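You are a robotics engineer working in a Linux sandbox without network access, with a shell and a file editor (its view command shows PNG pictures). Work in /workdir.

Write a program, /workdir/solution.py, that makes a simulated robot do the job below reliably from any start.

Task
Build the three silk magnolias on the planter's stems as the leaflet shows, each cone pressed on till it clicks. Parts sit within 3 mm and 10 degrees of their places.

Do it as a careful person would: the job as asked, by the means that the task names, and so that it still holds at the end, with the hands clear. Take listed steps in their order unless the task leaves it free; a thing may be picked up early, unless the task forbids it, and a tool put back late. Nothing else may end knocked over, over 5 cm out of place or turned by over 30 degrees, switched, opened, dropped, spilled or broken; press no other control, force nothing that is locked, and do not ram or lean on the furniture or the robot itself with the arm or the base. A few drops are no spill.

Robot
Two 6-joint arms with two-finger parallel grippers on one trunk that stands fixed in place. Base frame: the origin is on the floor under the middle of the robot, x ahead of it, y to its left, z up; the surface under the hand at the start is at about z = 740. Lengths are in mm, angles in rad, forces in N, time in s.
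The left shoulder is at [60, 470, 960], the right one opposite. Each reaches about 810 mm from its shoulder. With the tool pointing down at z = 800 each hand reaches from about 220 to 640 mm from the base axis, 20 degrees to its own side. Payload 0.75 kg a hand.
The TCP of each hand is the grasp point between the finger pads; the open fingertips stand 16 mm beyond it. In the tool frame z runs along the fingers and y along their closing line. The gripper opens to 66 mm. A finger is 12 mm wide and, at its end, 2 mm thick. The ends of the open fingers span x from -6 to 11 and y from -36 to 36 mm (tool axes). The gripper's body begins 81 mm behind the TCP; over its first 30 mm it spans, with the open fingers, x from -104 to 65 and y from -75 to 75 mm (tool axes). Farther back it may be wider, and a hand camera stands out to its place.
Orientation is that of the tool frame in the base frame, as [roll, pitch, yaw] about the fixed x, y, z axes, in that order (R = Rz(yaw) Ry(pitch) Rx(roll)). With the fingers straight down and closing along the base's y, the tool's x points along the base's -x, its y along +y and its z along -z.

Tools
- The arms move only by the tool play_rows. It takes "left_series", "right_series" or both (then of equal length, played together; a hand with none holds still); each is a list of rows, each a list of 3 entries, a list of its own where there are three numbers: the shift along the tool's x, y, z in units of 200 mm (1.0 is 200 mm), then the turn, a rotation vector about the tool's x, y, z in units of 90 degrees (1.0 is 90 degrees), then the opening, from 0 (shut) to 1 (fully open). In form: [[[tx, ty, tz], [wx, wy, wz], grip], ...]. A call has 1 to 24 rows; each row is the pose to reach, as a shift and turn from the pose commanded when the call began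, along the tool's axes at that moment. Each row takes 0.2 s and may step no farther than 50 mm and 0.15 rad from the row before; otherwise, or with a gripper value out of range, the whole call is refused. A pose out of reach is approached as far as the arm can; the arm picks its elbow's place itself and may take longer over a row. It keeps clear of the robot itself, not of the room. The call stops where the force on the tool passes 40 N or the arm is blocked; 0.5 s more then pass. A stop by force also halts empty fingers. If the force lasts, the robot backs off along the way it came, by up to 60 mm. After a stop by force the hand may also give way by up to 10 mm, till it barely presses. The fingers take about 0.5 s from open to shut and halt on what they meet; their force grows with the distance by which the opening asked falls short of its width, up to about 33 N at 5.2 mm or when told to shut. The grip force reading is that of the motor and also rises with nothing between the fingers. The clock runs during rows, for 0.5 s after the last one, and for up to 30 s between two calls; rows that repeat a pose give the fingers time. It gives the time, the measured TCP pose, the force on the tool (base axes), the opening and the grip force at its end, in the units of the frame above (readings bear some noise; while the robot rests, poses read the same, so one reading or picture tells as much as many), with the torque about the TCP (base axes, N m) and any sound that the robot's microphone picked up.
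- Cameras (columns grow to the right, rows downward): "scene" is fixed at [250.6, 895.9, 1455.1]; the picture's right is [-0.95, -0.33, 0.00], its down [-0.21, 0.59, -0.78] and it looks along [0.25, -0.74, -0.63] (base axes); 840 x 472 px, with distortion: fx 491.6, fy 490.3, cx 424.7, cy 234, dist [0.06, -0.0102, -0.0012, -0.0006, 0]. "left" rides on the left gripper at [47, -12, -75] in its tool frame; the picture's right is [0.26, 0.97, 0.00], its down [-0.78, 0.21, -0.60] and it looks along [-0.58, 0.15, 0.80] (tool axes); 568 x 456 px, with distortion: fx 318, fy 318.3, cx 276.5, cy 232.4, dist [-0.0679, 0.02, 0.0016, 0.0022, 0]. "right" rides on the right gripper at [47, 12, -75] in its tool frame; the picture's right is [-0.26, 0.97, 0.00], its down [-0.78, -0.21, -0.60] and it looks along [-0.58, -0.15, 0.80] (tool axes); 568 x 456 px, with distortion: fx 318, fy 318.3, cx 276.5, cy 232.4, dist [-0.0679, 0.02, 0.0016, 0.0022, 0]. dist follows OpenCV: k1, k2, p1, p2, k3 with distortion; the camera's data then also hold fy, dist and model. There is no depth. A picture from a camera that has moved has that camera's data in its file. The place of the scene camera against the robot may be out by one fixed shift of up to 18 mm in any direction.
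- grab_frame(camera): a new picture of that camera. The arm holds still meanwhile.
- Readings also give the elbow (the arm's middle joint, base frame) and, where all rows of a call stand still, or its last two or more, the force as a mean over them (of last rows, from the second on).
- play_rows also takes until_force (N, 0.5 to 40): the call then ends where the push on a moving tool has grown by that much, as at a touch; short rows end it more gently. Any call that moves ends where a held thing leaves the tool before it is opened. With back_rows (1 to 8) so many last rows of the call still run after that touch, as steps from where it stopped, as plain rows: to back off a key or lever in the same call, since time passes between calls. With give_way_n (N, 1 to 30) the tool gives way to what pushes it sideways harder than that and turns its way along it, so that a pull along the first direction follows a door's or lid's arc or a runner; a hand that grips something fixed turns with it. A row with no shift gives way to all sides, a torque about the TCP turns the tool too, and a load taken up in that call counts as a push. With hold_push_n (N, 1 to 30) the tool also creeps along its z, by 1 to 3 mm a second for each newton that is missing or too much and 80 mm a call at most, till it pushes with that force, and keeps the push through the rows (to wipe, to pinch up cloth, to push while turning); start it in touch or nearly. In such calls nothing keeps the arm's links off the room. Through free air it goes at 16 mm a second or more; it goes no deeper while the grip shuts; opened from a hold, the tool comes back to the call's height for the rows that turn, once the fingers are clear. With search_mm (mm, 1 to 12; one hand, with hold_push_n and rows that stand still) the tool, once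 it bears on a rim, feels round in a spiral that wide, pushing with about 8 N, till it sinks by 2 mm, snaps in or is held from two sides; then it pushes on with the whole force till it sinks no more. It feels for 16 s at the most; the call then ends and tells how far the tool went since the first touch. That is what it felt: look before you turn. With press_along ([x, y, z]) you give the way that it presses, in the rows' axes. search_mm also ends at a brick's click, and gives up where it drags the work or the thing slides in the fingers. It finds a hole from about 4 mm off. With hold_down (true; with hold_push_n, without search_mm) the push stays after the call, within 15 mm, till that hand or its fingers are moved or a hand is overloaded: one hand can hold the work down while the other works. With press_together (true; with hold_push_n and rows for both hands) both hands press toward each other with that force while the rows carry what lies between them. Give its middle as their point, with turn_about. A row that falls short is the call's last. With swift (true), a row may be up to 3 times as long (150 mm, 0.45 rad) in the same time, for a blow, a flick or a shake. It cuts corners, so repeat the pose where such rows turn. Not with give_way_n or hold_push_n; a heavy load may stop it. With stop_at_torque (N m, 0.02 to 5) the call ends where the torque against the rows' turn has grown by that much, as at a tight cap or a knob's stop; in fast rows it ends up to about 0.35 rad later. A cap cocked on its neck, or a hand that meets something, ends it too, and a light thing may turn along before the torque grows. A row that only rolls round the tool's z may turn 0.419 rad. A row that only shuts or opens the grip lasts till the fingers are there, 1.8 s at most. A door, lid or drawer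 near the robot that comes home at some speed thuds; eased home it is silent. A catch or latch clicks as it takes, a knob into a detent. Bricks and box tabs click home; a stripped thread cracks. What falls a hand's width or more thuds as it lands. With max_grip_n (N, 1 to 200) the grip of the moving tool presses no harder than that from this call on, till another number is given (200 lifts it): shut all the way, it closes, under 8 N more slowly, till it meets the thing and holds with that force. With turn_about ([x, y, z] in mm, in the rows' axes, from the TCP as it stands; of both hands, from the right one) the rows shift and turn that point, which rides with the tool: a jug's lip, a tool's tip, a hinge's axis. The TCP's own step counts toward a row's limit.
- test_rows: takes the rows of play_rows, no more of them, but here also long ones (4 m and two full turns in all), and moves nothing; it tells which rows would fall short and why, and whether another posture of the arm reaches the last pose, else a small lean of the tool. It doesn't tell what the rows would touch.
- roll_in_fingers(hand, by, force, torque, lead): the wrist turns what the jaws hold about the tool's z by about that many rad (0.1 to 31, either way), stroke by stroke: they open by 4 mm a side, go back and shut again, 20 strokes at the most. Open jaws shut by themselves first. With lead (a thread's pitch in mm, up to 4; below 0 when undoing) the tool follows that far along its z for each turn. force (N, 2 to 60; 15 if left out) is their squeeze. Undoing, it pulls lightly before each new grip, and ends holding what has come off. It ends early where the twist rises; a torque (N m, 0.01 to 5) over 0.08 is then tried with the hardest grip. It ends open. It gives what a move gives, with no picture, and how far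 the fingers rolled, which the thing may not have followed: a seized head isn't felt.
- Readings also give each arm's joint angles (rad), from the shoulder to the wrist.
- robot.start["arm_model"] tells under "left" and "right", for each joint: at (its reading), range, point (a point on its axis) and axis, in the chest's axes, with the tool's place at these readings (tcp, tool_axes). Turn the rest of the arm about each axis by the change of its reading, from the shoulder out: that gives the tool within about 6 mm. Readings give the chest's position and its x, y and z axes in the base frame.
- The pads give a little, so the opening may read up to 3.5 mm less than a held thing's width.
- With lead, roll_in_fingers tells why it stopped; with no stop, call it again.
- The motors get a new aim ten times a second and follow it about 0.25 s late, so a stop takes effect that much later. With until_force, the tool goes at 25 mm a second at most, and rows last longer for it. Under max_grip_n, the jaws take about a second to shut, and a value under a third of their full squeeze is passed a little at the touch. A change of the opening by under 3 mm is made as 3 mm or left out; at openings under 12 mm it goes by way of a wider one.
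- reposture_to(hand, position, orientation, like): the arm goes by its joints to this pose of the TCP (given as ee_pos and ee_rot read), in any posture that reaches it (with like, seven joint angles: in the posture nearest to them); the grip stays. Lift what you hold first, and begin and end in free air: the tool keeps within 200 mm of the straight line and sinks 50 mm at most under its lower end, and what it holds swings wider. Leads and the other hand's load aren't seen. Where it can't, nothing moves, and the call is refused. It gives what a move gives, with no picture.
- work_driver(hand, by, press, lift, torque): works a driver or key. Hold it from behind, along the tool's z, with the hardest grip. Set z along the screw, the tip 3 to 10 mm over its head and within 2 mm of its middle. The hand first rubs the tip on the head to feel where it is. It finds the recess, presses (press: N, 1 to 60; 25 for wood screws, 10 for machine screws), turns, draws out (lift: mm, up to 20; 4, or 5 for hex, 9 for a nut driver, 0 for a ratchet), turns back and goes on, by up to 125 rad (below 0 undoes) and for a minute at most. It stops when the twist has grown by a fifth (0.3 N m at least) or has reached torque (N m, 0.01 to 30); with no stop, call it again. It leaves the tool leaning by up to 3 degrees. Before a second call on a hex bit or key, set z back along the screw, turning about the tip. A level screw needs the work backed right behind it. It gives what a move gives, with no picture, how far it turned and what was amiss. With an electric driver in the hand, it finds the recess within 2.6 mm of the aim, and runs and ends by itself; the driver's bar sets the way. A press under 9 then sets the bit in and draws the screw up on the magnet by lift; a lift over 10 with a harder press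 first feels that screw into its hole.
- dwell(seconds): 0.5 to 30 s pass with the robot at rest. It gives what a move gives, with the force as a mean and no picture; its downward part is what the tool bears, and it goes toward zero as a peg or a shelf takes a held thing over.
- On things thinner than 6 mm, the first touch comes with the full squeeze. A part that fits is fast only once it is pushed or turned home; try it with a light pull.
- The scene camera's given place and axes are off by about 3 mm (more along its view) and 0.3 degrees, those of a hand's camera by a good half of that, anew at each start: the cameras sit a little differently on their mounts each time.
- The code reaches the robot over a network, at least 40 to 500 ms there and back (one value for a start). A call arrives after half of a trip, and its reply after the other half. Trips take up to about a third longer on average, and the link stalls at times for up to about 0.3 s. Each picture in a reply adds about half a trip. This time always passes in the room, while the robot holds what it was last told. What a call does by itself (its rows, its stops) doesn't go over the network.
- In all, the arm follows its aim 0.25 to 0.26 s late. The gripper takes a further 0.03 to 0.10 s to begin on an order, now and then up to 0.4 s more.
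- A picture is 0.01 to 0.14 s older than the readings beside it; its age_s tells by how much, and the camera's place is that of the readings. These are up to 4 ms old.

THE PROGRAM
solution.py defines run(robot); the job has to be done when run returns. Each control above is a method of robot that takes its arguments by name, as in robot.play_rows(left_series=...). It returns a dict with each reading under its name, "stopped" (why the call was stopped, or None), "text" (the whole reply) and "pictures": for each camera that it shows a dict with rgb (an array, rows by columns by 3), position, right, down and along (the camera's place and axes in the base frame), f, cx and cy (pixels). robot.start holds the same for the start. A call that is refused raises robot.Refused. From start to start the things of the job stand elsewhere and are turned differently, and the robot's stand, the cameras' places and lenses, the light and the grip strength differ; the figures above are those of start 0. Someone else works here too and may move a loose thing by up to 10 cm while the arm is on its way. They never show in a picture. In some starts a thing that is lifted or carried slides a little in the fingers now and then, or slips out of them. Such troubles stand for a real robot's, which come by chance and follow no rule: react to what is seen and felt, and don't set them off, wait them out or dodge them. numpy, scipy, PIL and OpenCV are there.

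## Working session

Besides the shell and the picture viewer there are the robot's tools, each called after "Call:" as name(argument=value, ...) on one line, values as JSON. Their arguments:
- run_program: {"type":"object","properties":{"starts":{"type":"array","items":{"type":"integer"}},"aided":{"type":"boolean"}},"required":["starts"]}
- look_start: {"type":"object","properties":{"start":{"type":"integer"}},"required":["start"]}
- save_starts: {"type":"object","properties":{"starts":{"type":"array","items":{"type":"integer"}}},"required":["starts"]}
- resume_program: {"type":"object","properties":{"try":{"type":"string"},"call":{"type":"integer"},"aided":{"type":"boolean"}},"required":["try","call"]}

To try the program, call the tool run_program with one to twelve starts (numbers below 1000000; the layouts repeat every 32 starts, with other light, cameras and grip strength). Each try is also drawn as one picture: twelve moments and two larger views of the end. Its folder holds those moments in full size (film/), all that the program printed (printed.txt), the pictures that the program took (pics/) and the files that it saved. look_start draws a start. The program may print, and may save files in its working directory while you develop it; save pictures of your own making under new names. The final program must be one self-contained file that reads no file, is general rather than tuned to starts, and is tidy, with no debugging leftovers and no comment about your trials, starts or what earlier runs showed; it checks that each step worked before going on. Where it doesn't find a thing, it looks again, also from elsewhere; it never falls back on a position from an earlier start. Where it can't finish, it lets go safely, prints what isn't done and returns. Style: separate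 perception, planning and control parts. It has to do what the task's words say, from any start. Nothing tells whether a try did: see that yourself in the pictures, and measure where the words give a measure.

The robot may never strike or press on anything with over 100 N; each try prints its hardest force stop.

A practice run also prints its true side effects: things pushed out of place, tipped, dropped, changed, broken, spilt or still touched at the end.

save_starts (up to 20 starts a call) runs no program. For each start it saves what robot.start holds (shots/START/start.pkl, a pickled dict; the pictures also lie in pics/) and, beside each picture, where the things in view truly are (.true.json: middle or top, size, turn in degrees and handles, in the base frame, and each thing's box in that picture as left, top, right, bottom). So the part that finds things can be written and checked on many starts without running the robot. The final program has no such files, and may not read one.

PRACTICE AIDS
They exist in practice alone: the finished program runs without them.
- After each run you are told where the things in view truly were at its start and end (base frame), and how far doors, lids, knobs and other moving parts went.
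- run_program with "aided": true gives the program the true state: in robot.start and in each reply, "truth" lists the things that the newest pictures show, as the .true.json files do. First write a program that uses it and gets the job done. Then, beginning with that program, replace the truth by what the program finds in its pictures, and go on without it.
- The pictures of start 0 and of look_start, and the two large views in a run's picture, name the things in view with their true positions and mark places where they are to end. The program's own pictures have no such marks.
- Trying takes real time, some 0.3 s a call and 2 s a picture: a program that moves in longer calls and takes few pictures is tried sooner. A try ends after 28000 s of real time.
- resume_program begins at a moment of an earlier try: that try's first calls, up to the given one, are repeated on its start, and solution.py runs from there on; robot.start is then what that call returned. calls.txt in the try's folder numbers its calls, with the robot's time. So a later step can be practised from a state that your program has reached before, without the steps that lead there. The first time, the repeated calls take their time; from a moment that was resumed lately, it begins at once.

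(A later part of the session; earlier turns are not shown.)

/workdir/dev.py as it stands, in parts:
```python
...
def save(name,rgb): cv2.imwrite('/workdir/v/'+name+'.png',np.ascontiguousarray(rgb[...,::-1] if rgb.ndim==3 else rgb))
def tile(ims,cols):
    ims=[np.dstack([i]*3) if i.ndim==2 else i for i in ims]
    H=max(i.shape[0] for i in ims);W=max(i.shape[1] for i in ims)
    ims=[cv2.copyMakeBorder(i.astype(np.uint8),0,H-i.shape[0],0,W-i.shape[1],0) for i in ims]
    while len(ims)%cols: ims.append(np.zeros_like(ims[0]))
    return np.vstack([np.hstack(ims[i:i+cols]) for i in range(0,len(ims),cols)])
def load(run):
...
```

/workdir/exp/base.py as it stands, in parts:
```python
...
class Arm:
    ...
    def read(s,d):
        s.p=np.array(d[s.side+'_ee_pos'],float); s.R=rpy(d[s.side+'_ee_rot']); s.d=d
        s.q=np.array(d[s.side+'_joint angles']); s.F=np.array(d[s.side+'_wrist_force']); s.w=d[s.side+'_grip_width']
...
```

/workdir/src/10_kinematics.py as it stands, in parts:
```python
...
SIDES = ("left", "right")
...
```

```bash
cd /workdir; cat src/60_arm.py exp/rec.py exp/common.py exp/e9.py dev.py build.py off.py plan_all.py
```

```text
# =============================================================================
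# Control: the arms
# =============================================================================

FULL_OPENING = 66.0


class Trouble(Exception):
    """A step did not go as planned; the caller may look again and retry."""


class JointLag:
    """Learns how far each soft joint trails its command: a sag under load plus friction."""

    SAG = np.array([0.0, -2.9, -3.0, -3.0, -3.0, 0.0]) * 1e-3       # rad per N m
    FRICTION = np.array([2.2, 6.5, 5.5, 3.2, 5.0, 3.0]) * 1e-3      # rad, without load
    FRICTION_GROWTH = np.array([0.0, 0.16, 0.22, 0.0, 0.0, 0.0])    # per N m

    def __init__(self):
        prior = np.array([1 / 1.0e-3, 1 / 2.5e-3]) ** 2
        self.normal = np.tile(np.diag(prior), (6, 1, 1))
        self.moment = prior * np.stack([self.SAG, self.FRICTION], -1)

    def _terms(self, load, direction):
        return np.stack([load, direction * (1 + self.FRICTION_GROWTH * abs(load))], -1)

    def predict(self, load, direction):
        factors = np.linalg.solve(self.normal, self.moment[..., None])[..., 0]
        return (self._terms(load, direction) * factors).sum(-1)

    def learn(self, load, direction, lag, moved):
        terms = self._terms(load, direction)
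        miss = lag - self.predict(load, direction)
        weight = moved / (2e-3 ** 2 + miss ** 2)
        self.normal += weight[:, None, None] * terms[:, :, None] * terms[:, None, :]
        self.moment += (weight * lag)[:, None] * terms


class Arm:
    """One arm, driven in true joint angles: readings plus the calibrated offsets."""

    def __init__(self, robot, side, mount):
        self.robot, self.side, self.mount = robot, side, mount
        self.chain = mount.nominal
        self.lag = JointLag()
        self.direction = np.ones(6)
        self.opening = FULL_OPENING
        self._read(robot.start)
        self.command = self.reading.copy()

    @property
    def q(self):
        return self.reading + self.mount.offsets

    @property
    def pose(self):
        return self.mount.chain.forward(self.q)

    def _read(self, reply):
        self.reading = self.chain.inverse(*read_pose(reply, self.side))
        self.width = reply[self.side + "_grip_width"]
        self.reply = reply

    def anchor(self, lift=15.0):
        """Sets the commanded pose outright, a little above where the hand is."""
        position, axes = self.chain.forward(self.reading)
        position = position + lift * UP
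        self._read(self.robot.reposture_to(
            hand=self.side, position=position.tolist(),
            orientation=Rotation.from_matrix(axes).as_euler("xyz").tolist()))
        self.command = self.chain.inverse(position, axes)

    def play(self, commands, openings, **options):
        """Sends joint commands as rows of tool poses; raises Trouble if the arm is stopped."""
        commands, openings = self._subdivide(commands, openings, 3 if options.get("swift") else 1)
        heard = ""
        for first in range(0, len(commands), 24):
            origin, frame = self.chain.forward(self.command)
            batch = commands[first:first + 24]
            positions, axes = self.chain.forward(batch)
            rows = zip(((positions - origin) @ frame / 200).tolist(),
                       (log_rot(frame.T @ axes) / (np.pi / 2)).tolist(),
                       (openings[first:first + 24] / FULL_OPENING).tolist())
            reply = self.robot.play_rows(**{self.side + "_series": [list(r) for r in rows]},
                                         **options)
            self._read(reply)
            self.command, self.opening = batch[-1], openings[first:first + 24][-1]
            heard += reply["text"]
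            if reply["stopped"] or "out of reach" in reply["text"]:
                self.command = self.reading.copy()
                raise Trouble(f"the {self.side} arm was stopped: {reply['stopped'] or 'out of reach'}")
        return heard

    def _subdivide(self, commands, openings, stretch):
        out, widths, last = [], [], self.command
        for command, opening in zip(commands, np.broadcast_to(openings, len(commands))):
            count = 1
            while True:
                steps = np.linspace(last, command, count + 1)
                positions, axes = self.chain.forward(steps)
                shift = np.linalg.norm(np.diff(positions, axis=0), axis=1).max()
                swing = np.linalg.norm(log_rot(np.swapaxes(axes[:-1], 1, 2) @ axes[1:]), axis=1).max()
                if shift < 49 * stretch and swing < 0.147 * stretch:
                    break
                count += 1
            out.extend(steps[1:])
            widths.extend([opening] * count)
            last = command
        return np.array(out), np.array(widths)

    def follow(self, path, opening=None, rest=1, free=True, **options):
        """Moves through true joint postures, one a row, leading each joint by its lag.

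        Joints that need not move keep their command, so that their friction holds them."""
        opening = self.opening if opening is None else opening
        began = self.q
        turning_point, command, commands = began.copy(), self.command.copy(), []
        for q in path:
            moving = abs(q - turning_point) > 5e-4
            self.direction = np.where(moving, np.sign(q - turning_point), self.direction)
            turning_point = np.where(moving, q, turning_point)
            lead = self.lag.predict(self.chain.gravity_load(q), self.direction)
            command = np.where(moving, q - self.mount.offsets + lead, command)
            commands.append(command)
        self.play(commands + [command] * rest, opening, **options)
        if free and rest:
            run = (self.q - began) * self.direction
            self.lag.learn(self.chain.gravity_load(self.q), self.direction,
                           self.command - self.reading, run > 0.01)

    def glide(self, postures, step=40.0, swing=0.13, **options):
        """Moves straight in joint space through the postures, easing off at the end."""
        path, last = [], self.q
        for q in postures:
            positions, axes = self.chain.forward(np.linspace(last, q, 9))
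            length = np.linalg.norm(np.diff(positions, axis=0), axis=1).max() * 8
            angle = np.linalg.norm(log_rot(np.swapaxes(axes[:-1], 1, 2) @ axes[1:]), axis=1).max() * 8
            count = int(np.ceil(max(length / step, angle / swing, 1)))
            path.extend(np.linspace(last, q, count + 1)[1:])
            last = q
        before = path[-2] if len(path) > 1 else self.q
        path[-1:] = [before + share * (last - before) for share in (0.65, 0.92, 1.0)]
        self.follow(path, **options)

    def grip(self, opening, rest=0):
        self.play([self.command] * (1 + rest), opening)


    def look(self):
        picture = self.robot.grab_frame(camera=self.side)["pictures"][self.side]
        self.mount.compare(picture, *read_pose(self.reply, self.side))
        view = View(picture, self.mount, self.width)
        self.reading = view.reading
        return view

    def posture(self, position, axes):
        q = self.mount.chain.inverse(position, axes)
        if joint_margin(q) < -0.05:
            raise Trouble(f"out of the {self.side} arm's reach")
        return q

    def travel(self, room, goal, load=None, opening=None):
        """Goes to a posture by a route that is clear of everything."""
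        opening = self.opening if opening is None else opening
        route = find_route(self.mount.chain, room, self.q, goal, max(opening, self.width), load)
        if route is None:
            raise Trouble(f"no clear route for the {self.side} arm")
        if load is None:
            self.glide(route, step=60.0, swing=0.3, swift=True, opening=opening)
        else:
            self.glide(route, step=40.0, swing=0.2, swift=True)

    def slide(self, position, axes, step=12.0, **options):
        """Moves the hand along a straight line."""
        start, start_axes = self.pose
        count = int(np.linalg.norm(position - start) / step) + 1
        shares = np.r_[np.arange(1, count) / count, 1 - 0.3 / count, 1.0][:, None]
        twist = log_rot(axes @ start_axes.T)
        path = self.mount.chain.inverse(start + shares * (position - start), rot_vec(shares * twist) @ start_axes)
        if joint_margin(path).min() < -0.06 or abs(np.diff(path, axis=0, prepend=[self.q])).max() > 0.5:
            raise Trouble(f"out of the {self.side} arm's reach")
        self.follow(path, **options)

    def trim(self, point, target, across=0.4, height=1.2, tries=5):
        """Brings a point (in tool axes) onto a target by small steps; returns what is left.

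        The wrist joints do the level part, as they step finest; the shoulder sets the height."""
        for attempt in range(tries + 1):
            position, axes = self.pose
            miss = target - position - axes @ point
            if attempt == tries or (np.linalg.norm(miss[:2]) < across and abs(miss[2]) < height):
                return miss
            slopes = self.mount.chain.jacobian(self.q, position + axes @ point)
            step = np.zeros(6)
            step[3:5] = np.linalg.solve(slopes[:2, 3:5].T @ slopes[:2, 3:5] + 100 * np.eye(2), slopes[:2, 3:5].T @ miss[:2])
            if abs(miss[2] - slopes[2] @ step) > height:
                joints = [1, 3, 4]
                step[joints] = np.linalg.solve(slopes[:, joints].T @ slopes[:, joints] + 100 * np.eye(3), slopes[:, joints].T @ miss)
            self.follow([self.q + step * 0.9], free=False)
import pickle as _pickle
np.set_printoptions(precision=2,suppress=True,linewidth=200)
class Rec:
    """dev only: logs every call"""
    def __init__(s,robot): s._r=robot; s.start=robot.start; s.Refused=robot.Refused; s.log=[('start',{},robot.start)]
    def __getattr__(s,name):
        f=getattr(s._r,name)
        def g(**k):
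            d=f(**k); s.log.append((name,k,d)); return d
        return g
    def dump(s): _pickle.dump(s.log,open('log.pkl','wb'))
def run(robot):
    r=Rec(robot)
    try: main(r)
    finally: r.dump()
SURVEY=((370,15,1020,-30,40),(560,55,1020,-45,40),(470,35,1020,-60,30),(540,15,1020,-75,30),(500,25,1050,-90,30),(530,35,1020,-135,0),(550,30,1050,165,-20),(510,20,1020,105,20),(590,45,1020,45,30))
def post(side,r,a,z,rel,t):
    s=1 if side=='right' else -1
    p=SHOULDER[side]+r*heading(deg(s*a)); p[2]=z
    return Chain(SHOULDER[side]).inverse(p,hand_axes(deg(s*(a+rel)),deg(t)))
def park(A,S): A.travel(Room(S),post(A.side,300,5,1070,-120,-25),opening=66)
def setup(robot):
    arms={s:Arm(robot,s,Mount(s,robot.start)) for s in SIDES}; V=[]
    for s in SIDES:
        arms[s].anchor(); arms[s].glide([post(s,300,5,1070,-120,-25)],step=110,swing=0.35,swift=True)
    for s in SIDES:
        A=arms[s]
        for x in SURVEY: A.glide([post(s,*x)],step=70,swing=0.3,swift=True); V.append(A.look())
        A.glide([post(s,400,25,1080,-120,-25),post(s,300,5,1070,-120,-25)],step=110,swing=0.35,swift=True)
        balance_colours(A.mount,V[-9:])
    H=[h for v in V for h in find_holes(v)]
    for gate,tol in ((45,12),(35,6),(25,3),(12,1.5),(8,0.7),(6,0.4)):
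        G=group_holes(H,gate); r=adjust([arms[s].mount for s in SIDES],G,tol)
        for v in V: v.locate()
    S=Scene()
    for g in G:
        if len(g)<2: continue
        p=Part.lying(g[0].kind,g[0].pink,np.mean([h.place for h in g],0),0)
        if p.kind.lobes: p.axes=rot_z(find_turn([h.view for h in g],p)[0])
        S.loose.append(p)
    sp=[(v,p) for v in V for p in find_green_spots(v)]; lab=fclusterdata([p for v,p in sp],8,'distance')
    for l in np.unique(lab):
        g=[x for x,k in zip(sp,lab) if k==l]
        if len(g)>1:
            c=fit_cone([v for v,p in g],np.mean([p for v,p in g],0))
            if c: S.loose.append(c)
    S.planter=Planter(seek_planter(V)); S.planter.pose=S.planter.fit(V,(10,6,4,3,2)).values
    S.ground.add_views(V); S.ground.add_blocks(S.blocks())
    print('parts',len(S.loose),'resid',np.percentile(r,[50,90]))
    return arms,S,Planner(S,{s:arms[s].mount.chain for s in SIDES})
NOTE=[]
def note(robot,*a): NOTE.append((len(robot.log)-1,)+a); open('notes.txt','a').write(' '.join(map(str,NOTE[-1]))+'\n')
def pick(robot,A,S,p,m):
    pos,ax=grasp_pose(p,m.azimuth,m.tilt)
    A.travel(Room(S),A.posture(pos+HOVER*UP,ax),opening=50 if p.kind is not CONE else 40); v=A.look(); old=p.middle
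    if p.kind is CONE:
        c=fit_cone([v],p.middle)
        if c: p.origin,p.axes=c.origin,c.axes
        else: note(robot,'cone not seen')
    else:
        c=fit_hole(v,p.origin+UP*p.kind.hub)
        if c is not None: p.origin=c-UP*p.kind.hub
        else: note(robot,'hole not seen')
    note(robot,'hover',p,m.side,np.degrees([m.azimuth,m.tilt]),p.middle-old)
    pos,ax=grasp_pose(p,m.azimuth,m.tilt)
    A.slide(pos+UP*14,ax,opening=opening_for(p.kind,m.azimuth)); e0=A.pose[0]-pos-UP*14; A.look(); note(robot,'low',e0)
    A.slide(pos,ax,step=5); e1=A.pose[0]-pos; e2=A.trim(PAD,pos+ax@PAD,1.0,1.0,3); A.look(); note(robot,'at',e1,-e2)
    A.grip(0); w=A.width; h=Hold.of(p,*A.pose); A.look(); note(robot,'shut',w,A.pose[0]-pos); h=Hold.of(p,*A.pose)
    A.slide(pos+HOVER*UP,ax); S.loose.remove(p); v=A.look(); 
    if p.kind is not CONE:
        q=h.part_at(*v.hand); c=fit_hole(v,q.origin+q.axes[:,2]*p.kind.hub,q.axes)
        if c is not None:
            d=c-q.origin-q.axes[:,2]*p.kind.hub; h.origin=h.origin+d@v.hand[1]; note(robot,'lifted',A.width,d,np.degrees(find_turn([v],h.part_at(*v.hand))[0]) if p.kind.lobes else '')
        else: note(robot,'lifted, no hole',A.width)
    else: note(robot,'lifted',A.width)
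    return h
def do(robot,arms,S,P,p,stem):
    for k in range(3):
        m=P.move_for(p,stem)
        if m is None: note(robot,'no plan',p); return
        A=arms[m.side]; O=arms[SIDES[1-SIDES.index(m.side)]]
        if O.pose[0][0]>380 or abs(O.pose[0][1])<400: park(O,S)
        if m.stem is None:
            h=pick(robot,A,S,p,m); pos,ax=h.hand_pose(m.goal.origin,m.goal.axes)
            A.travel(Room(S),A.posture(pos+HOVER*UP,ax),h.balls()); A.slide(pos+UP*10,ax); A.slide(pos+UP*.5,ax,step=4); A.grip(opening_for(p.kind,m.azimuth)); q=h.part_at(*A.pose)
            A.slide(pos+HOVER*UP,ax); p=Part.lying(p.kind,p.pink,q.middle,q.yaw); S.loose.append(p); A.look(); note(robot,'laid',q.origin-m.goal.origin); continue
        pl=S.planter; h0=Hold.of(p,*grasp_pose(p,m.azimuth,m.tilt)); tip=pl.tip(stem)
        pos,ax=h0.hand_pose(tip+UP*PIN_HOVER,m.goal.axes)
        A.travel(Room(S),A.posture(pos,ax),opening=40); v=A.look(); F=pl.fit_pin([v],stem); note(robot,'pin',stem,F.values,F.share,F.tried); tip=tip+[*F.values,0]
        h=pick(robot,A,S,p,m); pos,ax=h.hand_pose(tip+UP*PIN_HOVER,m.goal.axes)
        A.travel(Room(S),A.posture(pos,ax),h.balls()); v=A.look()
        d=''
        if p.kind is not CONE:
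            q=h.part_at(*v.hand); c=fit_hole(v,q.origin+q.axes[:,2]*p.kind.hub,q.axes); d=None if c is None else c-q.origin-q.axes[:,2]*p.kind.hub
        note(robot,'over pin',A.width,d)
        pos,ax=h.hand_pose(tip+UP*3,m.goal.axes); A.slide(pos,ax,step=5); e0=h.part_at(*A.pose).origin-tip; n=len(robot.log); e=A.trim(h.origin,tip+UP*3,0.3,1.2,6); A.look(); note(robot,'trimmed',e0,-e,len(robot.log)-n-1,h.part_at(*A.pose).origin-tip)
        seat=np.r_[tip[:2],pl.seat(stem)[2]]
        for k in range(2):
            J=A.mount.chain.jacobian(A.q,h.part_at(*A.pose).origin); dq=np.zeros(6); dq[1]=-4/J[2,1]
            A.follow([A.q+dq/2,A.q+dq],free=False); note(robot,'sink',h.part_at(*A.pose).origin-tip,A.reply[A.side+'_wrist_force'])
        A.look()
        if p.kind is CONE:
            for k in range(8):
                J=A.mount.chain.jacobian(A.q,h.part_at(*A.pose).origin); dq=np.array([4,2.9,3,10,10,10])*1e-6*(J.T@[0,0,-4.])
                t=A.play([A.command+dq]*2,0); note(robot,'press',h.part_at(*A.pose).origin-seat,A.reply[A.side+'_wrist_force'],[l for l in t.split('\n') if 'sound' in l.lower() or 'click' in l.lower()])
                if 'click' in t: break
            A.look(); A.follow([A.q+[0,-.001,-.001,0,0,0]],free=False)
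        else:
            if tip[2]-seat[2]>30:
                A.slide(*h.hand_pose(tip-UP*20,m.goal.axes),step=5); A.look(); note(robot,'threaded',h.part_at(*A.pose).origin-tip)
            A.slide(*h.hand_pose(seat+UP*1,m.goal.axes),step=6); A.look(); note(robot,'seated',h.part_at(*A.pose).origin-seat)
        A.grip(opening_for(p.kind,0)); A.look(); note(robot,'open')
        pos,ax=h.hand_pose(tip+UP*PIN_HOVER,m.goal.axes); A.slide(pos,ax); A.grip(50); v=A.look()
        pl.stacks[stem].append(m.goal); note(robot,'done',np.degrees(find_turn([v],m.goal)[0]) if p.kind.lobes else ''); return
def main(robot):
    arms,S,P=setup(robot)
    stem=min((-1,1),key=lambda st:P.stem_costs([p for p in S.loose if p.kind is LEAF][0],st).min(axis=(1,2)).clip(0,9).sum())
    for kind in LAYERS:
        ps=[p for p in S.loose if p.kind is kind and not p.pink]
        p=min(ps,key=lambda p:(lambda m:m.cost if m else 20)(P.direct(p,stem)))
        try: do(robot,arms,S,P,p,stem)
        except Trouble as e:
            print('trouble',e); note(robot,'trouble',e); break
    _pickle.dump((NOTE,{s:arms[s].mount.errors for s in SIDES},S.planter.pose),open('note.pkl','wb'))
import glob,pickle,json,sys,time
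exec(''.join(open(f).read() for f in sorted(glob.glob('/workdir/src/*.py'))))
np.set_printoptions(precision=2,suppress=True,linewidth=200)
def start(s): return pickle.load(open(f'/workdir/shots/{s%32}/start.pkl','rb'))
def truth(s):
    T={}
    for c in ('scene','left','right'):
        for t in json.load(open(f'/workdir/shots/{s%32}/pics/000_{c}.true.json'))['things']: T[(t['name'],tuple(t['centre']))]=t
    return list(T.values())
def save(name,rgb): cv2.imwrite('/workdir/v/'+name+'.png',np.ascontiguousarray(rgb[...,::-1] if rgb.ndim==3 else rgb))
def tile(ims,cols):
    ims=[np.dstack([i]*3) if i.ndim==2 else i for i in ims]
    H=max(i.shape[0] for i in ims);W=max(i.shape[1] for i in ims)
    ims=[cv2.copyMakeBorder(i.astype(np.uint8),0,H-i.shape[0],0,W-i.shape[1],0) for i in ims]
    while len(ims)%cols: ims.append(np.zeros_like(ims[0]))
    return np.vstack([np.hstack(ims[i:i+cols]) for i in range(0,len(ims),cols)])
def load(run):
    L=pickle.load(open(glob.glob(f'/workdir/runs/{run}/log.pkl')[0],'rb')); M={s:Mount(s,L[0][2]) for s in SIDES}; V=[]
    for n,k,d in L:
        if n in('play_rows','start','reposture_to','dwell'): last=d
        if n=='grab_frame' and k['camera']!='scene':
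            s=k['camera']; M[s].compare(d['pictures'][s],*read_pose(last,s)); V.append(View(d['pictures'][s],M[s],last[s+'_grip_width'])); V[-1].last=last
    for v in V: v.locate()
    for s in SIDES: balance_colours(M[s],[v for v in V if v.mount.side==s][:9])
    return L,M,V
def show_logs(x): return np.clip(np.exp(np.nan_to_num(x))-6,0,255).astype(np.uint8)
import os
def calibrated(run,redo=False):
    f=f'/workdir/cache/{run}.pkl'; os.makedirs('/workdir/cache',exist_ok=True)
    L,M,V=load(run)
    if os.path.exists(f) and not redo:
        E,hs=pickle.load(open(f,'rb'))
        for s in SIDES: M[s].errors=E[s]
        for v in V: v.locate()
        K={k.name:k for k in (LEAF,WIDE,NARROW,STAMEN)}; H=[Hole(V[i],p,K[k],pk) for i,p,k,pk in hs]
        return L,M,V,group_holes(H,6)
    H=[h for v in V for h in find_holes(v)]
    for gate,tol in ((45,12),(35,6),(25,3),(12,1.5),(8,0.7),(6,0.4)):
        G=group_holes(H,gate); r=adjust([M[s] for s in SIDES],G,tol)
        for v in V: v.locate()
    print(run,'resid',np.percentile(r,[50,90,99]))
    pickle.dump(({s:M[s].errors for s in SIDES},[(V.index(h.view),h.pixel,h.kind.name,h.pink) for h in H]),open(f,'wb'))
    return L,M,V,G
def align(G,s):
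    """rigid 2D transform truth->map"""
    T=[t for t in truth(s) if 'ring' in t['name'] or 'leaf ' in t['name']]
    P=np.array([np.mean([h.place[:2] for h in g],0) for g in G if len(g)>2]); TP=np.array([min(T,key=lambda t:np.linalg.norm(p-t['centre'][:2]))['centre'][:2] for p in P])
    ok=np.linalg.norm(P-TP,axis=1)<20; P,TP=P[ok],TP[ok]
    a,b=TP-TP.mean(0),P-P.mean(0); ang=np.arctan2((a[:,0]*b[:,1]-a[:,1]*b[:,0]).sum(),(a*b).sum()); R=rot_z(ang)[:2,:2]
    f=lambda p:(np.array(p)[...,:2]-TP.mean(0))@R.T+P.mean(0)
    return f,ang,(f(TP)-P).std()
import sys,glob
# usage: build.py [dev main files...]  -> solution.py
src=''.join(open(f).read() for f in sorted(glob.glob('/workdir/src/*.py')))
for f in sys.argv[1:]: src+='\n'+open(f).read()
open('/workdir/solution.py','w').write(src.rstrip()+'\n'); compile(src,'solution.py','exec')
exec(open('dev.py').read())
KN={'leaf pair':LEAF,'wide petal ring':WIDE,'narrow petal ring':NARROW,'stamen ring':STAMEN,'flower cone':CONE}
class SceneView(View):
    def __init__(s,p):
        s.picture=p; s.camera=Camera(p); s.image=cv2.GaussianBlur(np.asarray(p['rgb'],np.float32),(0,0),.6)
        class m: cast=np.zeros(3)
        s.mount=m; balance_colours(m,[s])
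def true_scene(s):
    S=Scene(); v=SceneView(start(s)['pictures']['scene'])
    for t in truth(s):
        if t['name']=='stem planter': S.planter=Planter(np.array([*t['centre'][:2],deg(t['yaw'])]))
        elif t['name'] in KN:
            k=KN[t['name']]; c=np.array(t['centre']); pink=False
            S.loose.append(Part.lying(k,pink,c,deg(t['yaw'])))
    for k in (WIDE,NARROW):
        ps=[p for p in S.loose if p.kind is k]
        sc=[max(is_pink(SceneView(pp).tints(p.middle+circle(30)*25+UP*5)).mean() if n=='scene' else is_pink(SceneView(pp).tints(p.middle+circle(30)*25+UP*5)).mean()*.9 for n,pp in start(s)['pictures'].items()) for p in ps]
        ps[int(np.argmax(sc))].pink=True
    g=S.ground; g.add_views([v]); X,Y=g.grid[...,0],g.grid[...,1]
    g.wood|=(X>270)&(X<660)&(Y>-300)&(Y<520)
    for p in S.loose: g.wood|=(np.hypot(X-p.middle[0],Y-p.middle[1])<75)
    g.wood|=(X>660)&(abs(Y+290)<20)
    g.add_blocks(S.blocks()); return S
CH={s:Chain(SHOULDER[s]) for s in SIDES}
def scenes():
    SC=pickle.load(open('/workdir/scenes.pkl','rb')); K={k.name:k for k in LAYERS}
    for S in SC:
        S.planter.stacks={k:[] for k in STEMS}
        for p in S.loose: p.kind=K[p.kind.name]
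    return SC
exec(open('off.py').read())
import warnings,itertools; warnings.simplefilter('ignore')
SC=scenes()
def fits(p,st): return p.kind not in (WIDE,NARROW) or p.pink==(st==0)
def routeok(S,p,m):
    ch=CH[m.side]; pos,ax=grasp_pose(p,m.azimuth,m.tilt); h=Hold.of(p,pos,ax); a=ch.inverse(pos+HOVER*UP,ax)
    pos2,ax2=h.hand_pose(m.goal.origin,m.goal.axes); lift=HOVER if m.stem is None else S.planter.tip(m.stem)[2]-m.goal.origin[2]+PIN_HOVER
    b=ch.inverse(pos2+lift*UP,ax2); assert joint_margin(b)>0
    return find_route(ch,Room(S,p),a,b,p.kind.width,h.balls()) is not None
for s in map(int,sys.argv[1:]):
    S=SC[s]; P=Planner(S,CH); o=[]; t=time.time()
    for kind in LAYERS:
        todo=[-1,1,0]
        while todo:
            parts=[p for p in S.loose if p.kind is kind]
            D={(p,st):(P.direct(p,st) if fits(p,st) else None) for p in parts for st in todo}
            cost=lambda p,st: 1e3 if not fits(p,st) else min(D[p,st].cost,12) if D[p,st] else 12
            perm=min(itertools.permutations(parts,len(todo)),key=lambda ps:sum(cost(p,st) for p,st in zip(ps,todo)))
            p,st=perm[0],todo.pop(0); tag=kind.name[0]
            for k in range(3):
                m=P.move_for(p,st)
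                if m is None: tag+='FAIL'; break
                if not routeok(S,p,m): tag+='NOROUTE'
                tag+='%s%d'%(m.side[0].upper(),round(np.degrees(m.tilt)))
                if m.stem is not None: tag+='(%.0f)'%m.cost; break
                p.origin,p.axes=m.goal.origin,m.goal.axes; tag+='>'
            S.loose.remove(p); S.planter.stacks[st].append(Part(kind,p.pink,S.planter.seat(st),rot_z(S.planter.pose[2]))); o.append(tag)
    print(s,' '.join(o),'%.0fs'%(time.time()-t),flush=True)
```

View /workdir/start0/pics/000_scene.png

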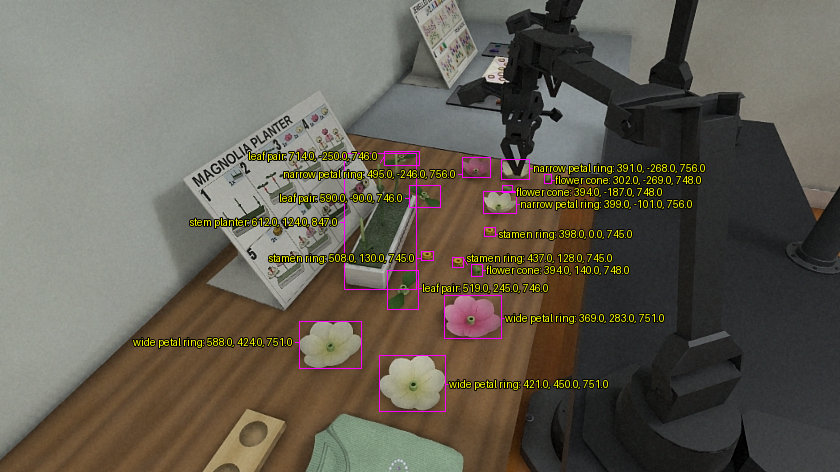

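```bash
cd /workdir; cat runs/013_start7/notes.txt; tail -20 runs/013_start1/notes.txt; ls runs/013_start7 | head -20
```

```text
44 pin -1 [-0.44 -0.35] 0.7 30
46 hover leaf pair right [ 5. 25.] [-0.51 -0.49  0.  ]
48 low [-3.1  -2.28 -3.63]
53 at [0.92 0.77 1.72] [1.35 1.14 1.73]
55 shut 12.9 [0.53 0.39 1.44]
57 lifted, no hole 12.7
59 over pin 12.7 None
67 trimmed [-1.01 -0.06  2.48] [-0.43 -0.76 -0.48] 6 [-0.62 -0.87  2.7 ]
68 sink [ 0.23 -0.13 -0.6 ] [-0.8, -0.4, 3.0]
69 sink [-0.   -0.31 -2.59] [-1.2, -0.9, 4.0]
72 threaded [  0.33   0.32 -17.92]
74 seated [0.16 0.49 2.01]
76 open
79 done -17.00000000000001
82 pin -1 [0.43 0.73] 0.5185185185185185 27
84 hover wide petal ring left [185.  25.] [0.03 0.3  0.  ]
86 low [-0.91 -1.09  0.73]
88 at [-0.75 -0.11  0.8 ] [-0.74 -0.11  0.8 ]
90 shut 12.9 [ 0.82 -0.11 -0.03]
92 lifted, no hole 12.9
95 over pin 12.7 None
103 trimmed [-1.49  0.44  4.2 ] [0.08 0.94 0.29] 6 [0.14 0.87 2.79]
104 sink [-0.27 -0.46  1.57] [-4.7, 8.6, -0.9]
105 sink [-0.24 -0.11  0.17] [-2.9, 4.0, 2.6]
108 threaded [ -0.26  -0.88 -15.07]
110 seated [-0.04 -1.1   3.25]
112 open
115 done -6.3611093629270335e-15
118 pin -1 [ 0.01 -1.52] 0.38461538461538464 26
120 hole not seen
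120 hover narrow petal ring right [35. 25.] [0. 0. 0.]
122 low [0.15 1.88 0.54]
124 at [-0.63  0.12  0.74] [-0.62  0.14  0.75]
126 shut 12.1 [-0.5  -0.26 -0.18]
128 lifted, no hole 12.1
130 over pin 12.1 None
138 trimmed [ 0.6  -0.8   2.96] [-0.97 -0.22  0.97] 6 [-0.88 -0.07  4.03]
139 sink [ 0.1  -0.68 -0.57] [-1.8, -1.1, 2.8]
140 sink [ 0.12 -0.53 -1.07] [1.1, 1.9, 4.7]
143 threaded [ -0.26   1.03 -20.63]
145 seated [-0.34  1.1   1.88]
147 open
150 done 9.000000000000007
153 pin -1 [0.38 0.46] 0.6153846153846154 26
155 hover stamen ring left [130.  25.] [-0.06 -0.23  0.  ]
157 low [-0.95  0.28  0.86]
159 at [-0.06 -0.2   0.59] [-0.04 -0.22  0.58]
161 shut 21.4 [ 0.53 -0.5   0.37]
163 lifted, no hole 21.4
165 over pin 21.4 None
173 trimmed [-1.18  1.11  2.82] [-0.15  0.41 -1.09] 6 [-0.14  0.58  1.79]
174 sink [0.89 0.26 1.4 ] [-0.3, 0.7, 2.9]
175 sink [ 1.18 -0.09  1.1 ] [1.5, -0.9, 4.0]
178 seated [-0.71 -0.39  3.81]
180 open
183 done 
186 pin -1 [-0.83  0.35] 0.5769230769230769 26
188 cone not seen
188 hover cone right [  0. -35.] [0. 0. 0.]
190 low [0.62 0.18 0.16]
195 at [ 0.63 -0.04  1.05] [0.47 0.17 1.13]
197 shut 14.6 [-0.18  0.38  1.31]
199 lifted 14.6
201 over pin 14.6 
209 trimmed [-0.76  0.31  3.39] [-0.54 -0.3  -0.28] 6 [-0.39 -0.49  2.76]
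210 sink [-0.53 -0.18 -0.57] [-0.1, -3.7, 2.5]
211 sink [ 1.06 -0.31 -2.52] [0.0, -2.2, 4.2]
213 press [0.9  0.12 3.38] [1.0, 2.0, 4.0] []
214 press [0.77 0.18 1.97] [1.1, -2.2, 7.7] []
215 press [0.91 0.22 1.9 ] [0.5, -2.0, 11.7] []
216 press [0.99 0.3  1.68] [1.5, 4.9, 15.2] []
217 press [ 1.18  0.17 -0.71] [-2.2, -7.5, 14.8] []
218 press [ 1.17  0.15 -1.41] [0.8, 0.5, 18.6] []
219 press [ 1.17  0.29 -3.43] [4.1, 7.8, 21.2] []
220 press [ 1.17  0.3  -3.65] [2.6, 5.3, 23.7] []
224 open
227 done 
44 pin -1 [ 0.14 -0.32] 0.7333333333333333 30
46 hover leaf pair right [ 5. 25.] [-0.32 -0.25  0.  ]
48 low [ 0.75 -0.09  1.63]
51 at [-1.6  -1.25 -1.4 ] [ 0.9   0.01 -0.83]
53 shut 12.7 [ 0.87  0.25 -0.72]
55 lifted, no hole 12.7
57 over pin 12.7 None
62 trimmed [0.39 0.01 4.63] [0.16 0.08 0.37] 3 [0.39 0.2  3.37]
63 sink [-0.25  0.57  0.26] [-3.3, -2.9, 2.1]
64 sink [-0.33  0.48 -3.19] [-5.2, -4.4, 0.7]
67 threaded [ -0.45   0.25 -20.05]
69 seated [-0.4  -0.24  3.18]
71 open
74 done 0.9999999999999887
77 pin -1 [-0.06  1.49] 0.6538461538461539 26
78 trouble the left arm was stopped: stopped in row 3 (left hand): the force on the tool passed its limit at 40 N (the readings are from after the stop); the commanded pose is now the measured one
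calls.txt
film
film.png
log.pkl
note.pkl
notes.txt
pics
printed.txt
solution.py
```

```bash
cd /workdir; cat > t.py <<'E'
exec(open('dev.py').read())
L=pickle.load(open('runs/013_start7/log.pkl','rb'))
print(len(L))
for i,(n,k,d) in enumerate(L):
    if 'text' in d and any(w in d['text'].lower() for w in ('sound','click','thud','heard')): print(i,n,[l for l in d['text'].split('\n') if any(w in l.lower() for w in ('sound','click','thud','heard'))])
n,k,d=L[-8]; print(n,k,{a:b for a,b in d.items() if a not in('pictures','truth')})
E
python3 t.py
```

```text
228
217 play_rows ['heard: snap']
play_rows {'right_series': [[[-0.023558318446445004, 0.004202931564595865, 0.013111458046621954], [-0.003445342864481397, -0.004331190671508501, -0.004014184563669934], 0.0], [[-0.023558318446445004, 0.004202931564595865, 0.013111458046621954], [-0.003445342864481397, -0.004331190671508501, -0.004014184563669934], 0.0]]} {'stopped': None, 'text': "t: 281.4\nleft_ee_pos: [365.0, 444.1, 1071.9]\nleft_ee_rot: [3.098, 0.454, 2.005]\nleft_wrist_force: [1.6, -0.6, -0.7]\nleft_ft_torque: [0.0, -0.03, 0.02]\nleft_grip_width: 66.0\nleft_finger_force: 0.0\nleft_joint angles: [-0.188, -0.309, 0.0, 1.923, 0.435, 1.384, -1.367]\nleft_elbow: [26.1, 462.9, 1264.0]\nright_ee_pos: [393.1, -20.2, 908.2]\nright_ee_rot: [3.082, -0.947, -0.307]\nright_wrist_force: [2.6, 5.3, 23.7]\nright_ft_torque: [-0.24, -0.51, -0.15]\nright_grip_width: 14.7\nright_finger_force: 25.1\nright_joint angles: [1.227, 0.81, 0.0, 1.098, -0.969, 1.405, -1.316]\nright_elbow: [146.9, -227.0, 1124.1]\nright joints allow a turn about the tool's z of: [4.363, -1.745]\nchest position: [-0.2, 0.1, 959.9]\nchest axes: [[1.0, 0.0, 0.0002], [0.0, 1.0, -0.0001], [-0.0002, 0.0001, 1.0]]", 't': 281.4, 'left_ee_pos': [365.0, 444.1, 1071.9],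 'left_ee_rot': [3.098, 0.454, 2.005], 'left_wrist_force': [1.6, -0.6, -0.7], 'left_ft_torque': [0.0, -0.03, 0.02], 'left_grip_width': 66.0, 'left_finger_force': 0.0, 'left_joint angles': [-0.188, -0.309, 0.0, 1.923, 0.435, 1.384, -1.367], 'left_elbow': [26.1, 462.9, 1264.0], 'right_ee_pos': [393.1, -20.2, 908.2], 'right_ee_rot': [3.082, -0.947, -0.307], 'right_wrist_force': [2.6, 5.3, 23.7], 'right_ft_torque': [-0.24, -0.51, -0.15], 'right_grip_width': 14.7, 'right_finger_force': 25.1, 'right_joint angles': [1.227, 0.81, 0.0, 1.098, -0.969, 1.405, -1.316], 'right_elbow': [146.9, -227.0, 1124.1], "right joints allow a turn about the tool's z of": [4.363, -1.745], 'chest position': [-0.2, 0.1, 959.9], 'chest axes': [[1.0, 0.0, 0.0002], [0.0, 1.0, -0.0001], [-0.0002, 0.0001, 1.0]]}
```

```bash
cd /workdir; cat > t.py <<'E'
exec(open('dev.py').read())
for r in ('1','7','25','27'):
    L=pickle.load(open(f'runs/013_start{r}/log.pkl','rb'))
    for i,(n,k,d) in enumerate(L):
        if 'text' in d and 'heard' in d['text']: print(r,i,n,d.get('heard'),[ (s,d[s+'_wrist_force']) for s in SIDES])
L=pickle.load(open(f'runs/013_start1/log.pkl','rb'))
for i in range(72,len(L)):
    n,k,d=L[i]
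    print(i,n,{a:(len(b) if isinstance(b,list) else b) for a,b in k.items()},[(d.get(s+'_ee_pos'),d.get(s+'_ee_rot'),d.get(s+'_elbow'),d.get(s+'_wrist_force')) for s in SIDES])
print(L[-1][2]['text'])
print(L[-1][1])
print(L[0][2].keys())
print([ (t['name'],t['centre']) for t in L[-1][2].get('truth',[])])
E
python3 t.py; grep press runs/013_start25/notes.txt runs/013_start27/notes.txt
```

```text
7 217 play_rows snap [('left', [2.0, -0.3, 0.1]), ('right', [-2.2, -7.5, 14.8])]
25 198 play_rows snap [('left', [2.0, 0.3, -0.2]), ('right', [1.9, 6.0, 18.6])]
27 237 play_rows snap [('left', [-5.4, 11.2, 15.5]), ('right', [0.4, -0.3, 0.6])]
72 play_rows {'right_series': 8} [([356.8, 444.7, 1071.7], [3.126, 0.44, 2.002], [24.0, 463.0, 1263.9], [1.1, -1.2, 0.1]), ([483.5, -84.3, 945.8], [3.119, -0.42, 1.175], [219.1, -342.1, 1188.1], [1.0, 0.7, -6.0])]
73 play_rows {'right_series': 1} [([356.8, 444.7, 1071.8], [3.126, 0.44, 2.002], [24.0, 463.0, 1263.9], [0.3, 0.5, 0.1]), ([484.0, -84.2, 947.5], [3.119, -0.42, 1.173], [219.1, -342.1, 1188.1], [0.6, 0.2, -4.9])]
74 grab_frame {'camera': 'right'} [(None, None, None, None), (None, None, None, None)]
75 play_rows {'right_series': 14, 'swift': True} [([356.7, 444.7, 1071.8], [3.126, 0.44, 2.002], [24.0, 463.0, 1263.9], [0.1, 0.2, -0.1]), ([353.5, -445.1, 1068.8], [-3.138, 0.416, -1.962], [28.1, -464.0, 1264.0], [6.8, -0.8, 2.5])]
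76 play_rows {'left_series': 17, 'swift': True} [([484.0, -74.9, 953.5], [3.107, -0.611, -0.665], [224.0, 243.0, 1084.0], [-13.9, 18.8, -2.4]), ([353.0, -445.1, 1068.7], [-3.14, 0.416, -1.962], [27.0, -463.9, 1264.0], [5.4, -1.0, 0.6])]
77 grab_frame {'camera': 'left'} [(None, None, None, None), (None, None, None, None)]
78 play_rows {'left_series': 24, 'swift': True} [([470.1, -56.8, 965.0], [3.124, -0.566, -0.677], [213.9, 256.0, 1115.2], [-12.9, 16.6, -2.7]), ([353.0, -445.0, 1068.7], [-3.138, 0.416, -1.96], [27.0, -463.9, 1264.0], [3.1, 0.1, 2.9])]
t: 107.3
left_ee_pos: [470.1, -56.8, 965.0]
left_ee_rot: [3.124, -0.566, -0.677]
left_wrist_force: [-12.9, 16.6, -2.7]
left_ft_torque: [0.16, 0.05, -0.01]
left_grip_width: 50.0
left_finger_force: 0.0
left_joint angles: [0.946, 0.843, 0.0, 0.667, -0.143, 1.084, -2.847]
left_elbow: [213.9, 256.0, 1115.2]
right_ee_pos: [353.0, -445.0, 1068.7]
right_ee_rot: [-3.138, 0.416, -1.96]
right_wrist_force: [3.1, 0.1, 2.9]
right_ft_torque: [0.0, 0.25, 0.12]
right_grip_width: 65.8
right_finger_force: 0.1
right_joint angles: [-0.185, -0.305, 0.0, 1.918, 0.408, 1.447, -1.401]
right_elbow: [27.0, -463.9, 1264.0]
left joints allow a turn about the tool's z of: [0.175, -5.76]
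chest position: [-0.1, -0.0, 960.0]
chest axes: [[1.0, 0.0, 0.0], [0.0, 1.0, 0.0], [0.0, 0.0, 1.0]]
stops so far: 1, the hardest at 40 N
stopped in row 3 (left hand): the force on the tool passed its limit at 40 N (the readings are from after the stop); the commanded pose is now the measured one
{'left_series': [[[0.08201595322188025, -0.013407825549431429, -0.3650589919826339], [-0.003283257667572984, 0.010903322964962499, -0.00118285488339137], 0.7575757575757576], [[0.06891204123917687, -0.04834872098403809, -0.6378166094778525], [-0.0029434122393547845, 0.009159287774858547, 0.003854217377787485], 0.7575757575757576], [[-0.030035342952150216, -0.19259585287487446, -0.48987886461277597], [0.01275347907533289, -0.0513895647942405, -0.17844787897681824], 0.7575757575757576], [[-0.08716047768370284, -0.32806141863723737, -0.4440602097007632], [0.03294630070722223, -0.08793237051028131, -0.3560362143559961], 0.7575757575757576], [[-0.1486289187021406, -0.45917874232783545, -0.4063379862841041], [0.059816374197808025, -0.12149509772082501, -0.5339254686648381], 0.7575757575757576], [[-0.2137753821775333, -0.5854508835887953, -0.37641972203462265], [0.093331497413647, -0.1518951374835177, -0.7117608846542773], 0.7575757575757576], [[-0.28192586242879186, -0.7064788179819029, -0.35397602939869793], [0.13363551314292285, -0.17893406884665575, -0.8891584847665867], 0.7575757575757576], [[-0.35240834169811686, -0.821962489835044, -0.3386484997626986], [0.1810739968052038, -0.20237716816949053, -1.0656803213256234], 0.7575757575757576], [[-0.42456309225917743, -0.9317001828695699, -0.3300576362476263], [0.23623317492476273, -0.22192820907311384, -1.24080121406261], 0.7575757575757576], [[-0.4977524950208492, -1.0355863154099594, -0.32781062437333497], [0.29999677177799666, -0.23719643515869138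, -1.413861391004131], 0.7575757575757576], [[-0.5713703342590083, -1.1336077629772463, -0.33150877119902816], [0.3736277127246338, -0.24765111370912848, -1.5839959627031341], 0.7575757575757576], [[-0.6448505439582196, -1.2258387956234487, -0.34075447763498845], [0.458884764947967, -0.2525566433908789, -1.7500259189770293], 0.7575757575757576], [[-0.7176753760561863, -1.3124346982429733, -0.35515764073130596], [-0.5548959599652412, 0.24939742480667454, 1.8990163020626596], 0.7575757575757576], [[-0.7893829370144464, -1.3936241275102723, -0.37434140941897825], [-0.561543221062902, 0.2006459605861287, 1.7160520426545631], 0.7575757575757576], [[-0.8595740023009637, -1.4697002561660009, -0.3979472365891871], [-0.566278669373766, 0.15398196048586701, 1.5332809336318347], 0.7575757575757576], [[-0.9279179766655787, -1.5410107688250696, -0.4256391824619592], [-0.5694726120642687, 0.10917561817040251, 1.3508634184927781], 0.7575757575757576], [[-0.99415783065649, -1.607946804736698, -0.4571074303457401], [-0.5714696938952813, 0.06598868439676837, 1.1689613941557766], 0.7575757575757576], [[-1.058113819321551, -1.6709309898274651, -0.4920709786157491], [-0.5725926789190176, 0.024167050788577227, 0.9877423037380826], 0.7575757575757576], [[-1.1196857841984642, -1.7304047574928978, -0.5302794749978481], [-0.5731454968446662, -0.01656585217083792, 0.8073830409139978], 0.7575757575757576], [[-1.2312427271918207, -1.7474643605087996, -0.34788492659863557], [-0.5658243874569621, -0.013605656744763533, 0.8108402566768264], 0.7575757575757576], [[-1.3140928890786847, -1.7509822716276953, -0.23914404220496], [-0.5653522593920787, -0.014314768570201421, 0.8103191348832075], 0.7575757575757576], [[-1.350177382483128, -1.7514642500028785, -0.19523793503762857], [-0.5652042900961779, -0.014925118308654952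, 0.8102264242338477], 0.7575757575757576], [[-1.361052803646263, -1.7514962452945217, -0.182377439241765], [-0.5651670824213432, -0.015141012496777765, 0.8102135312598484], 0.7575757575757576], [[-1.361052803646263, -1.7514962452945217, -0.182377439241765], [-0.5651670824213432, -0.015141012496777765, 0.8102135312598484], 0.7575757575757576]], 'swift': True}
dict_keys(['stopped', 'text', 't', 'left_ee_pos', 'left_ee_rot', 'left_wrist_force', 'left_ft_torque', 'left_grip_width', 'left_finger_force', 'left_joint angles', 'left_elbow', 'right_ee_pos', 'right_ee_rot', 'right_wrist_force', 'right_ft_torque', 'right_grip_width', 'right_finger_force', 'right_joint angles', 'right_elbow', 'chest position', 'chest axes', 'truth', 'pictures', 'arm_model'])
[('stem planter', [547.0, 29.0, 847.0]), ('leaf pair', [559.0, 224.0, 746.0]), ('wide petal ring', [333.0, 315.0, 751.0]), ('narrow petal ring', [449.0, -382.0, 756.0]), ('stamen ring', [325.0, 68.0, 745.0]), ('leaf pair', [486.0, -79.0, 861.0]), ('wide petal ring', [337.0, 181.0, 751.0]), ('narrow petal ring', [563.0, -438.0, 756.0]), ('stamen ring', [321.0, -50.0, 745.0]), ('leaf pair', [599.0, -322.0, 746.0]), ('wide petal ring', [510.0, 339.0, 751.0]), ('narrow petal ring', [320.0, -226.0, 756.0]), ('flower cone', [414.0, -273.0, 748.0]), ('flower cone', [380.0, -123.0, 748.0]), ('flower cone', [376.0, 41.0, 748.0]), ('leaflet', [810.0, -55.0, 873.0])]
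runs/013_start25/notes.txt:194 press [-0.34 -0.71  1.67] [-0.1, 1.5, 6.9] []
runs/013_start25/notes.txt:195 press [-0.36 -0.73  1.54] [-0.7, -7.0, 7.0] []
runs/013_start25/notes.txt:196 press [-0.4  -0.86  1.4 ] [-1.4, -4.3, 11.6] []
runs/013_start25/notes.txt:197 press [-0.37 -0.75  1.34] [1.3, 7.9, 16.2] []
runs/013_start25/notes.txt:198 press [-0.31 -0.52  0.3 ] [1.9, 6.0, 18.6] []
runs/013_start25/notes.txt:199 press [-0.3  -0.55  0.21] [0.7, -0.8, 20.9] []
runs/013_start25/notes.txt:200 press [-0.3  -0.55  0.01] [-1.6, -5.9, 23.1] []
runs/013_start25/notes.txt:201 press [-1.06 -0.75 -3.57] [0.1, -3.7, 24.5] []
runs/013_start27/notes.txt:234 press [0.47 0.12 6.59] [-6.3, 10.1, 6.5] []
runs/013_start27/notes.txt:235 press [0.46 0.15 6.49] [-2.9, 4.1, 10.0] []
runs/013_start27/notes.txt:236 press [0.52 0.19 6.11] [-4.5, 8.1, 13.3] []
runs/013_start27/notes.txt:237 press [0.41 0.22 5.4 ] [-5.4, 11.2, 15.5] []
runs/013_start27/notes.txt:238 press [0.4  0.32 5.4 ] [-2.3, 2.4, 19.7] []
runs/013_start27/notes.txt:239 press [0.4  0.32 5.4 ] [-4.9, 7.1, 21.7] []
runs/013_start27/notes.txt:240 press [0.49 0.54 5.23] [4.4, -12.0, 28.9] []
runs/013_start27/notes.txt:241 press [0.49 0.56 5.23] [-0.6, -1.6, 30.5] []
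```

View /workdir/runs/013_start1/film.png

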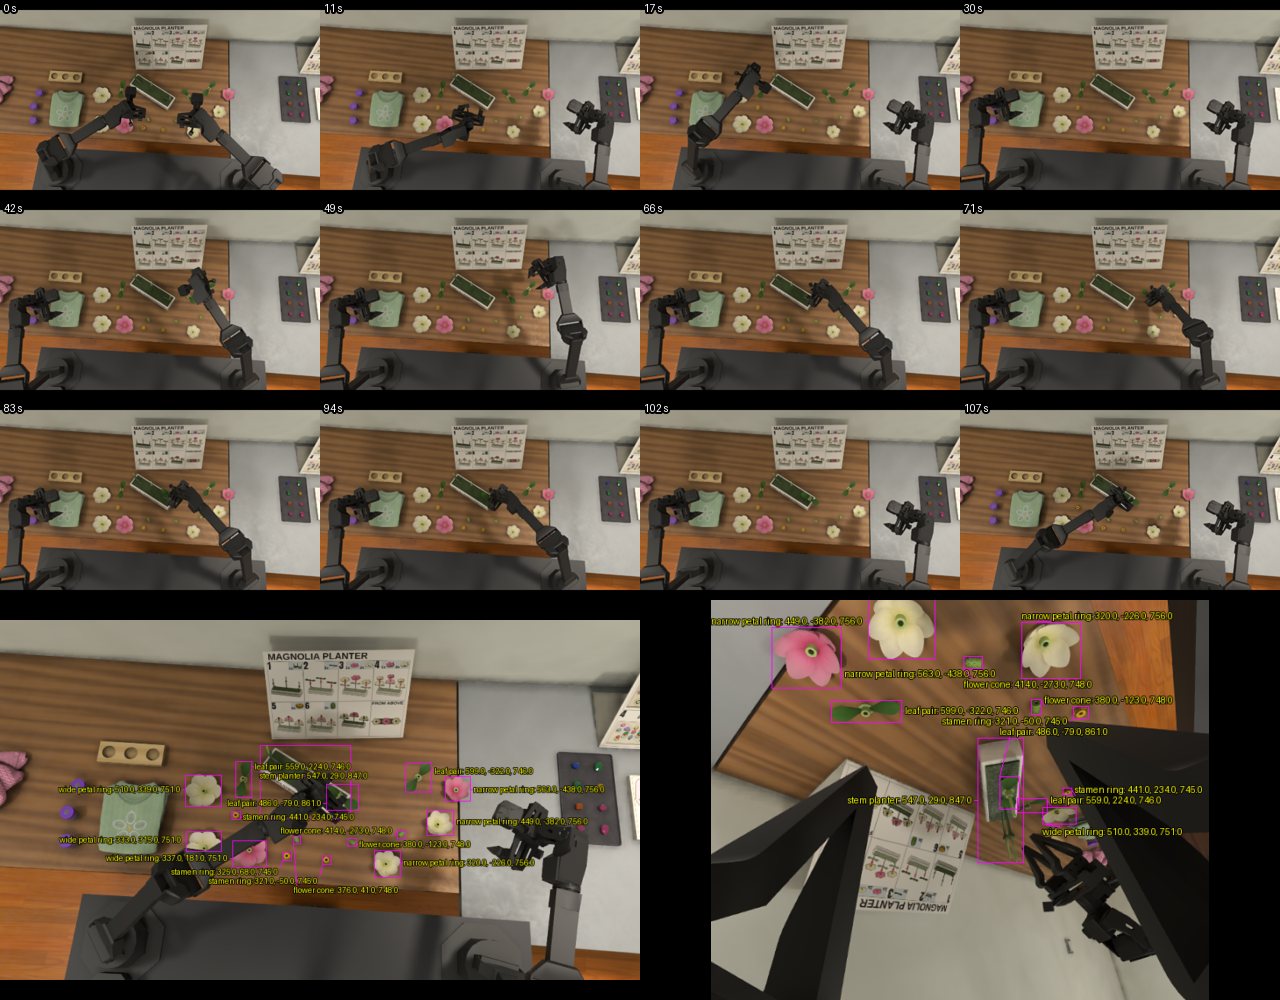

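```bash
cd /workdir; cat > t.py <<'E'
exec(open('dev.py').read())
L=pickle.load(open(f'runs/013_start7/log.pkl','rb'))
def im(i):
    n,k,d=L[i]; a=np.array(d['pictures'][k['camera']]['rgb']).copy(); cv2.putText(a,str(i),(5,20),0,.7,(255,255,0),2); return a
save('a',tile([im(i) for i in (46,48,55,57,59,67,72,74,79)],3))
E
python3 t.py
```

```text
(no output)
```

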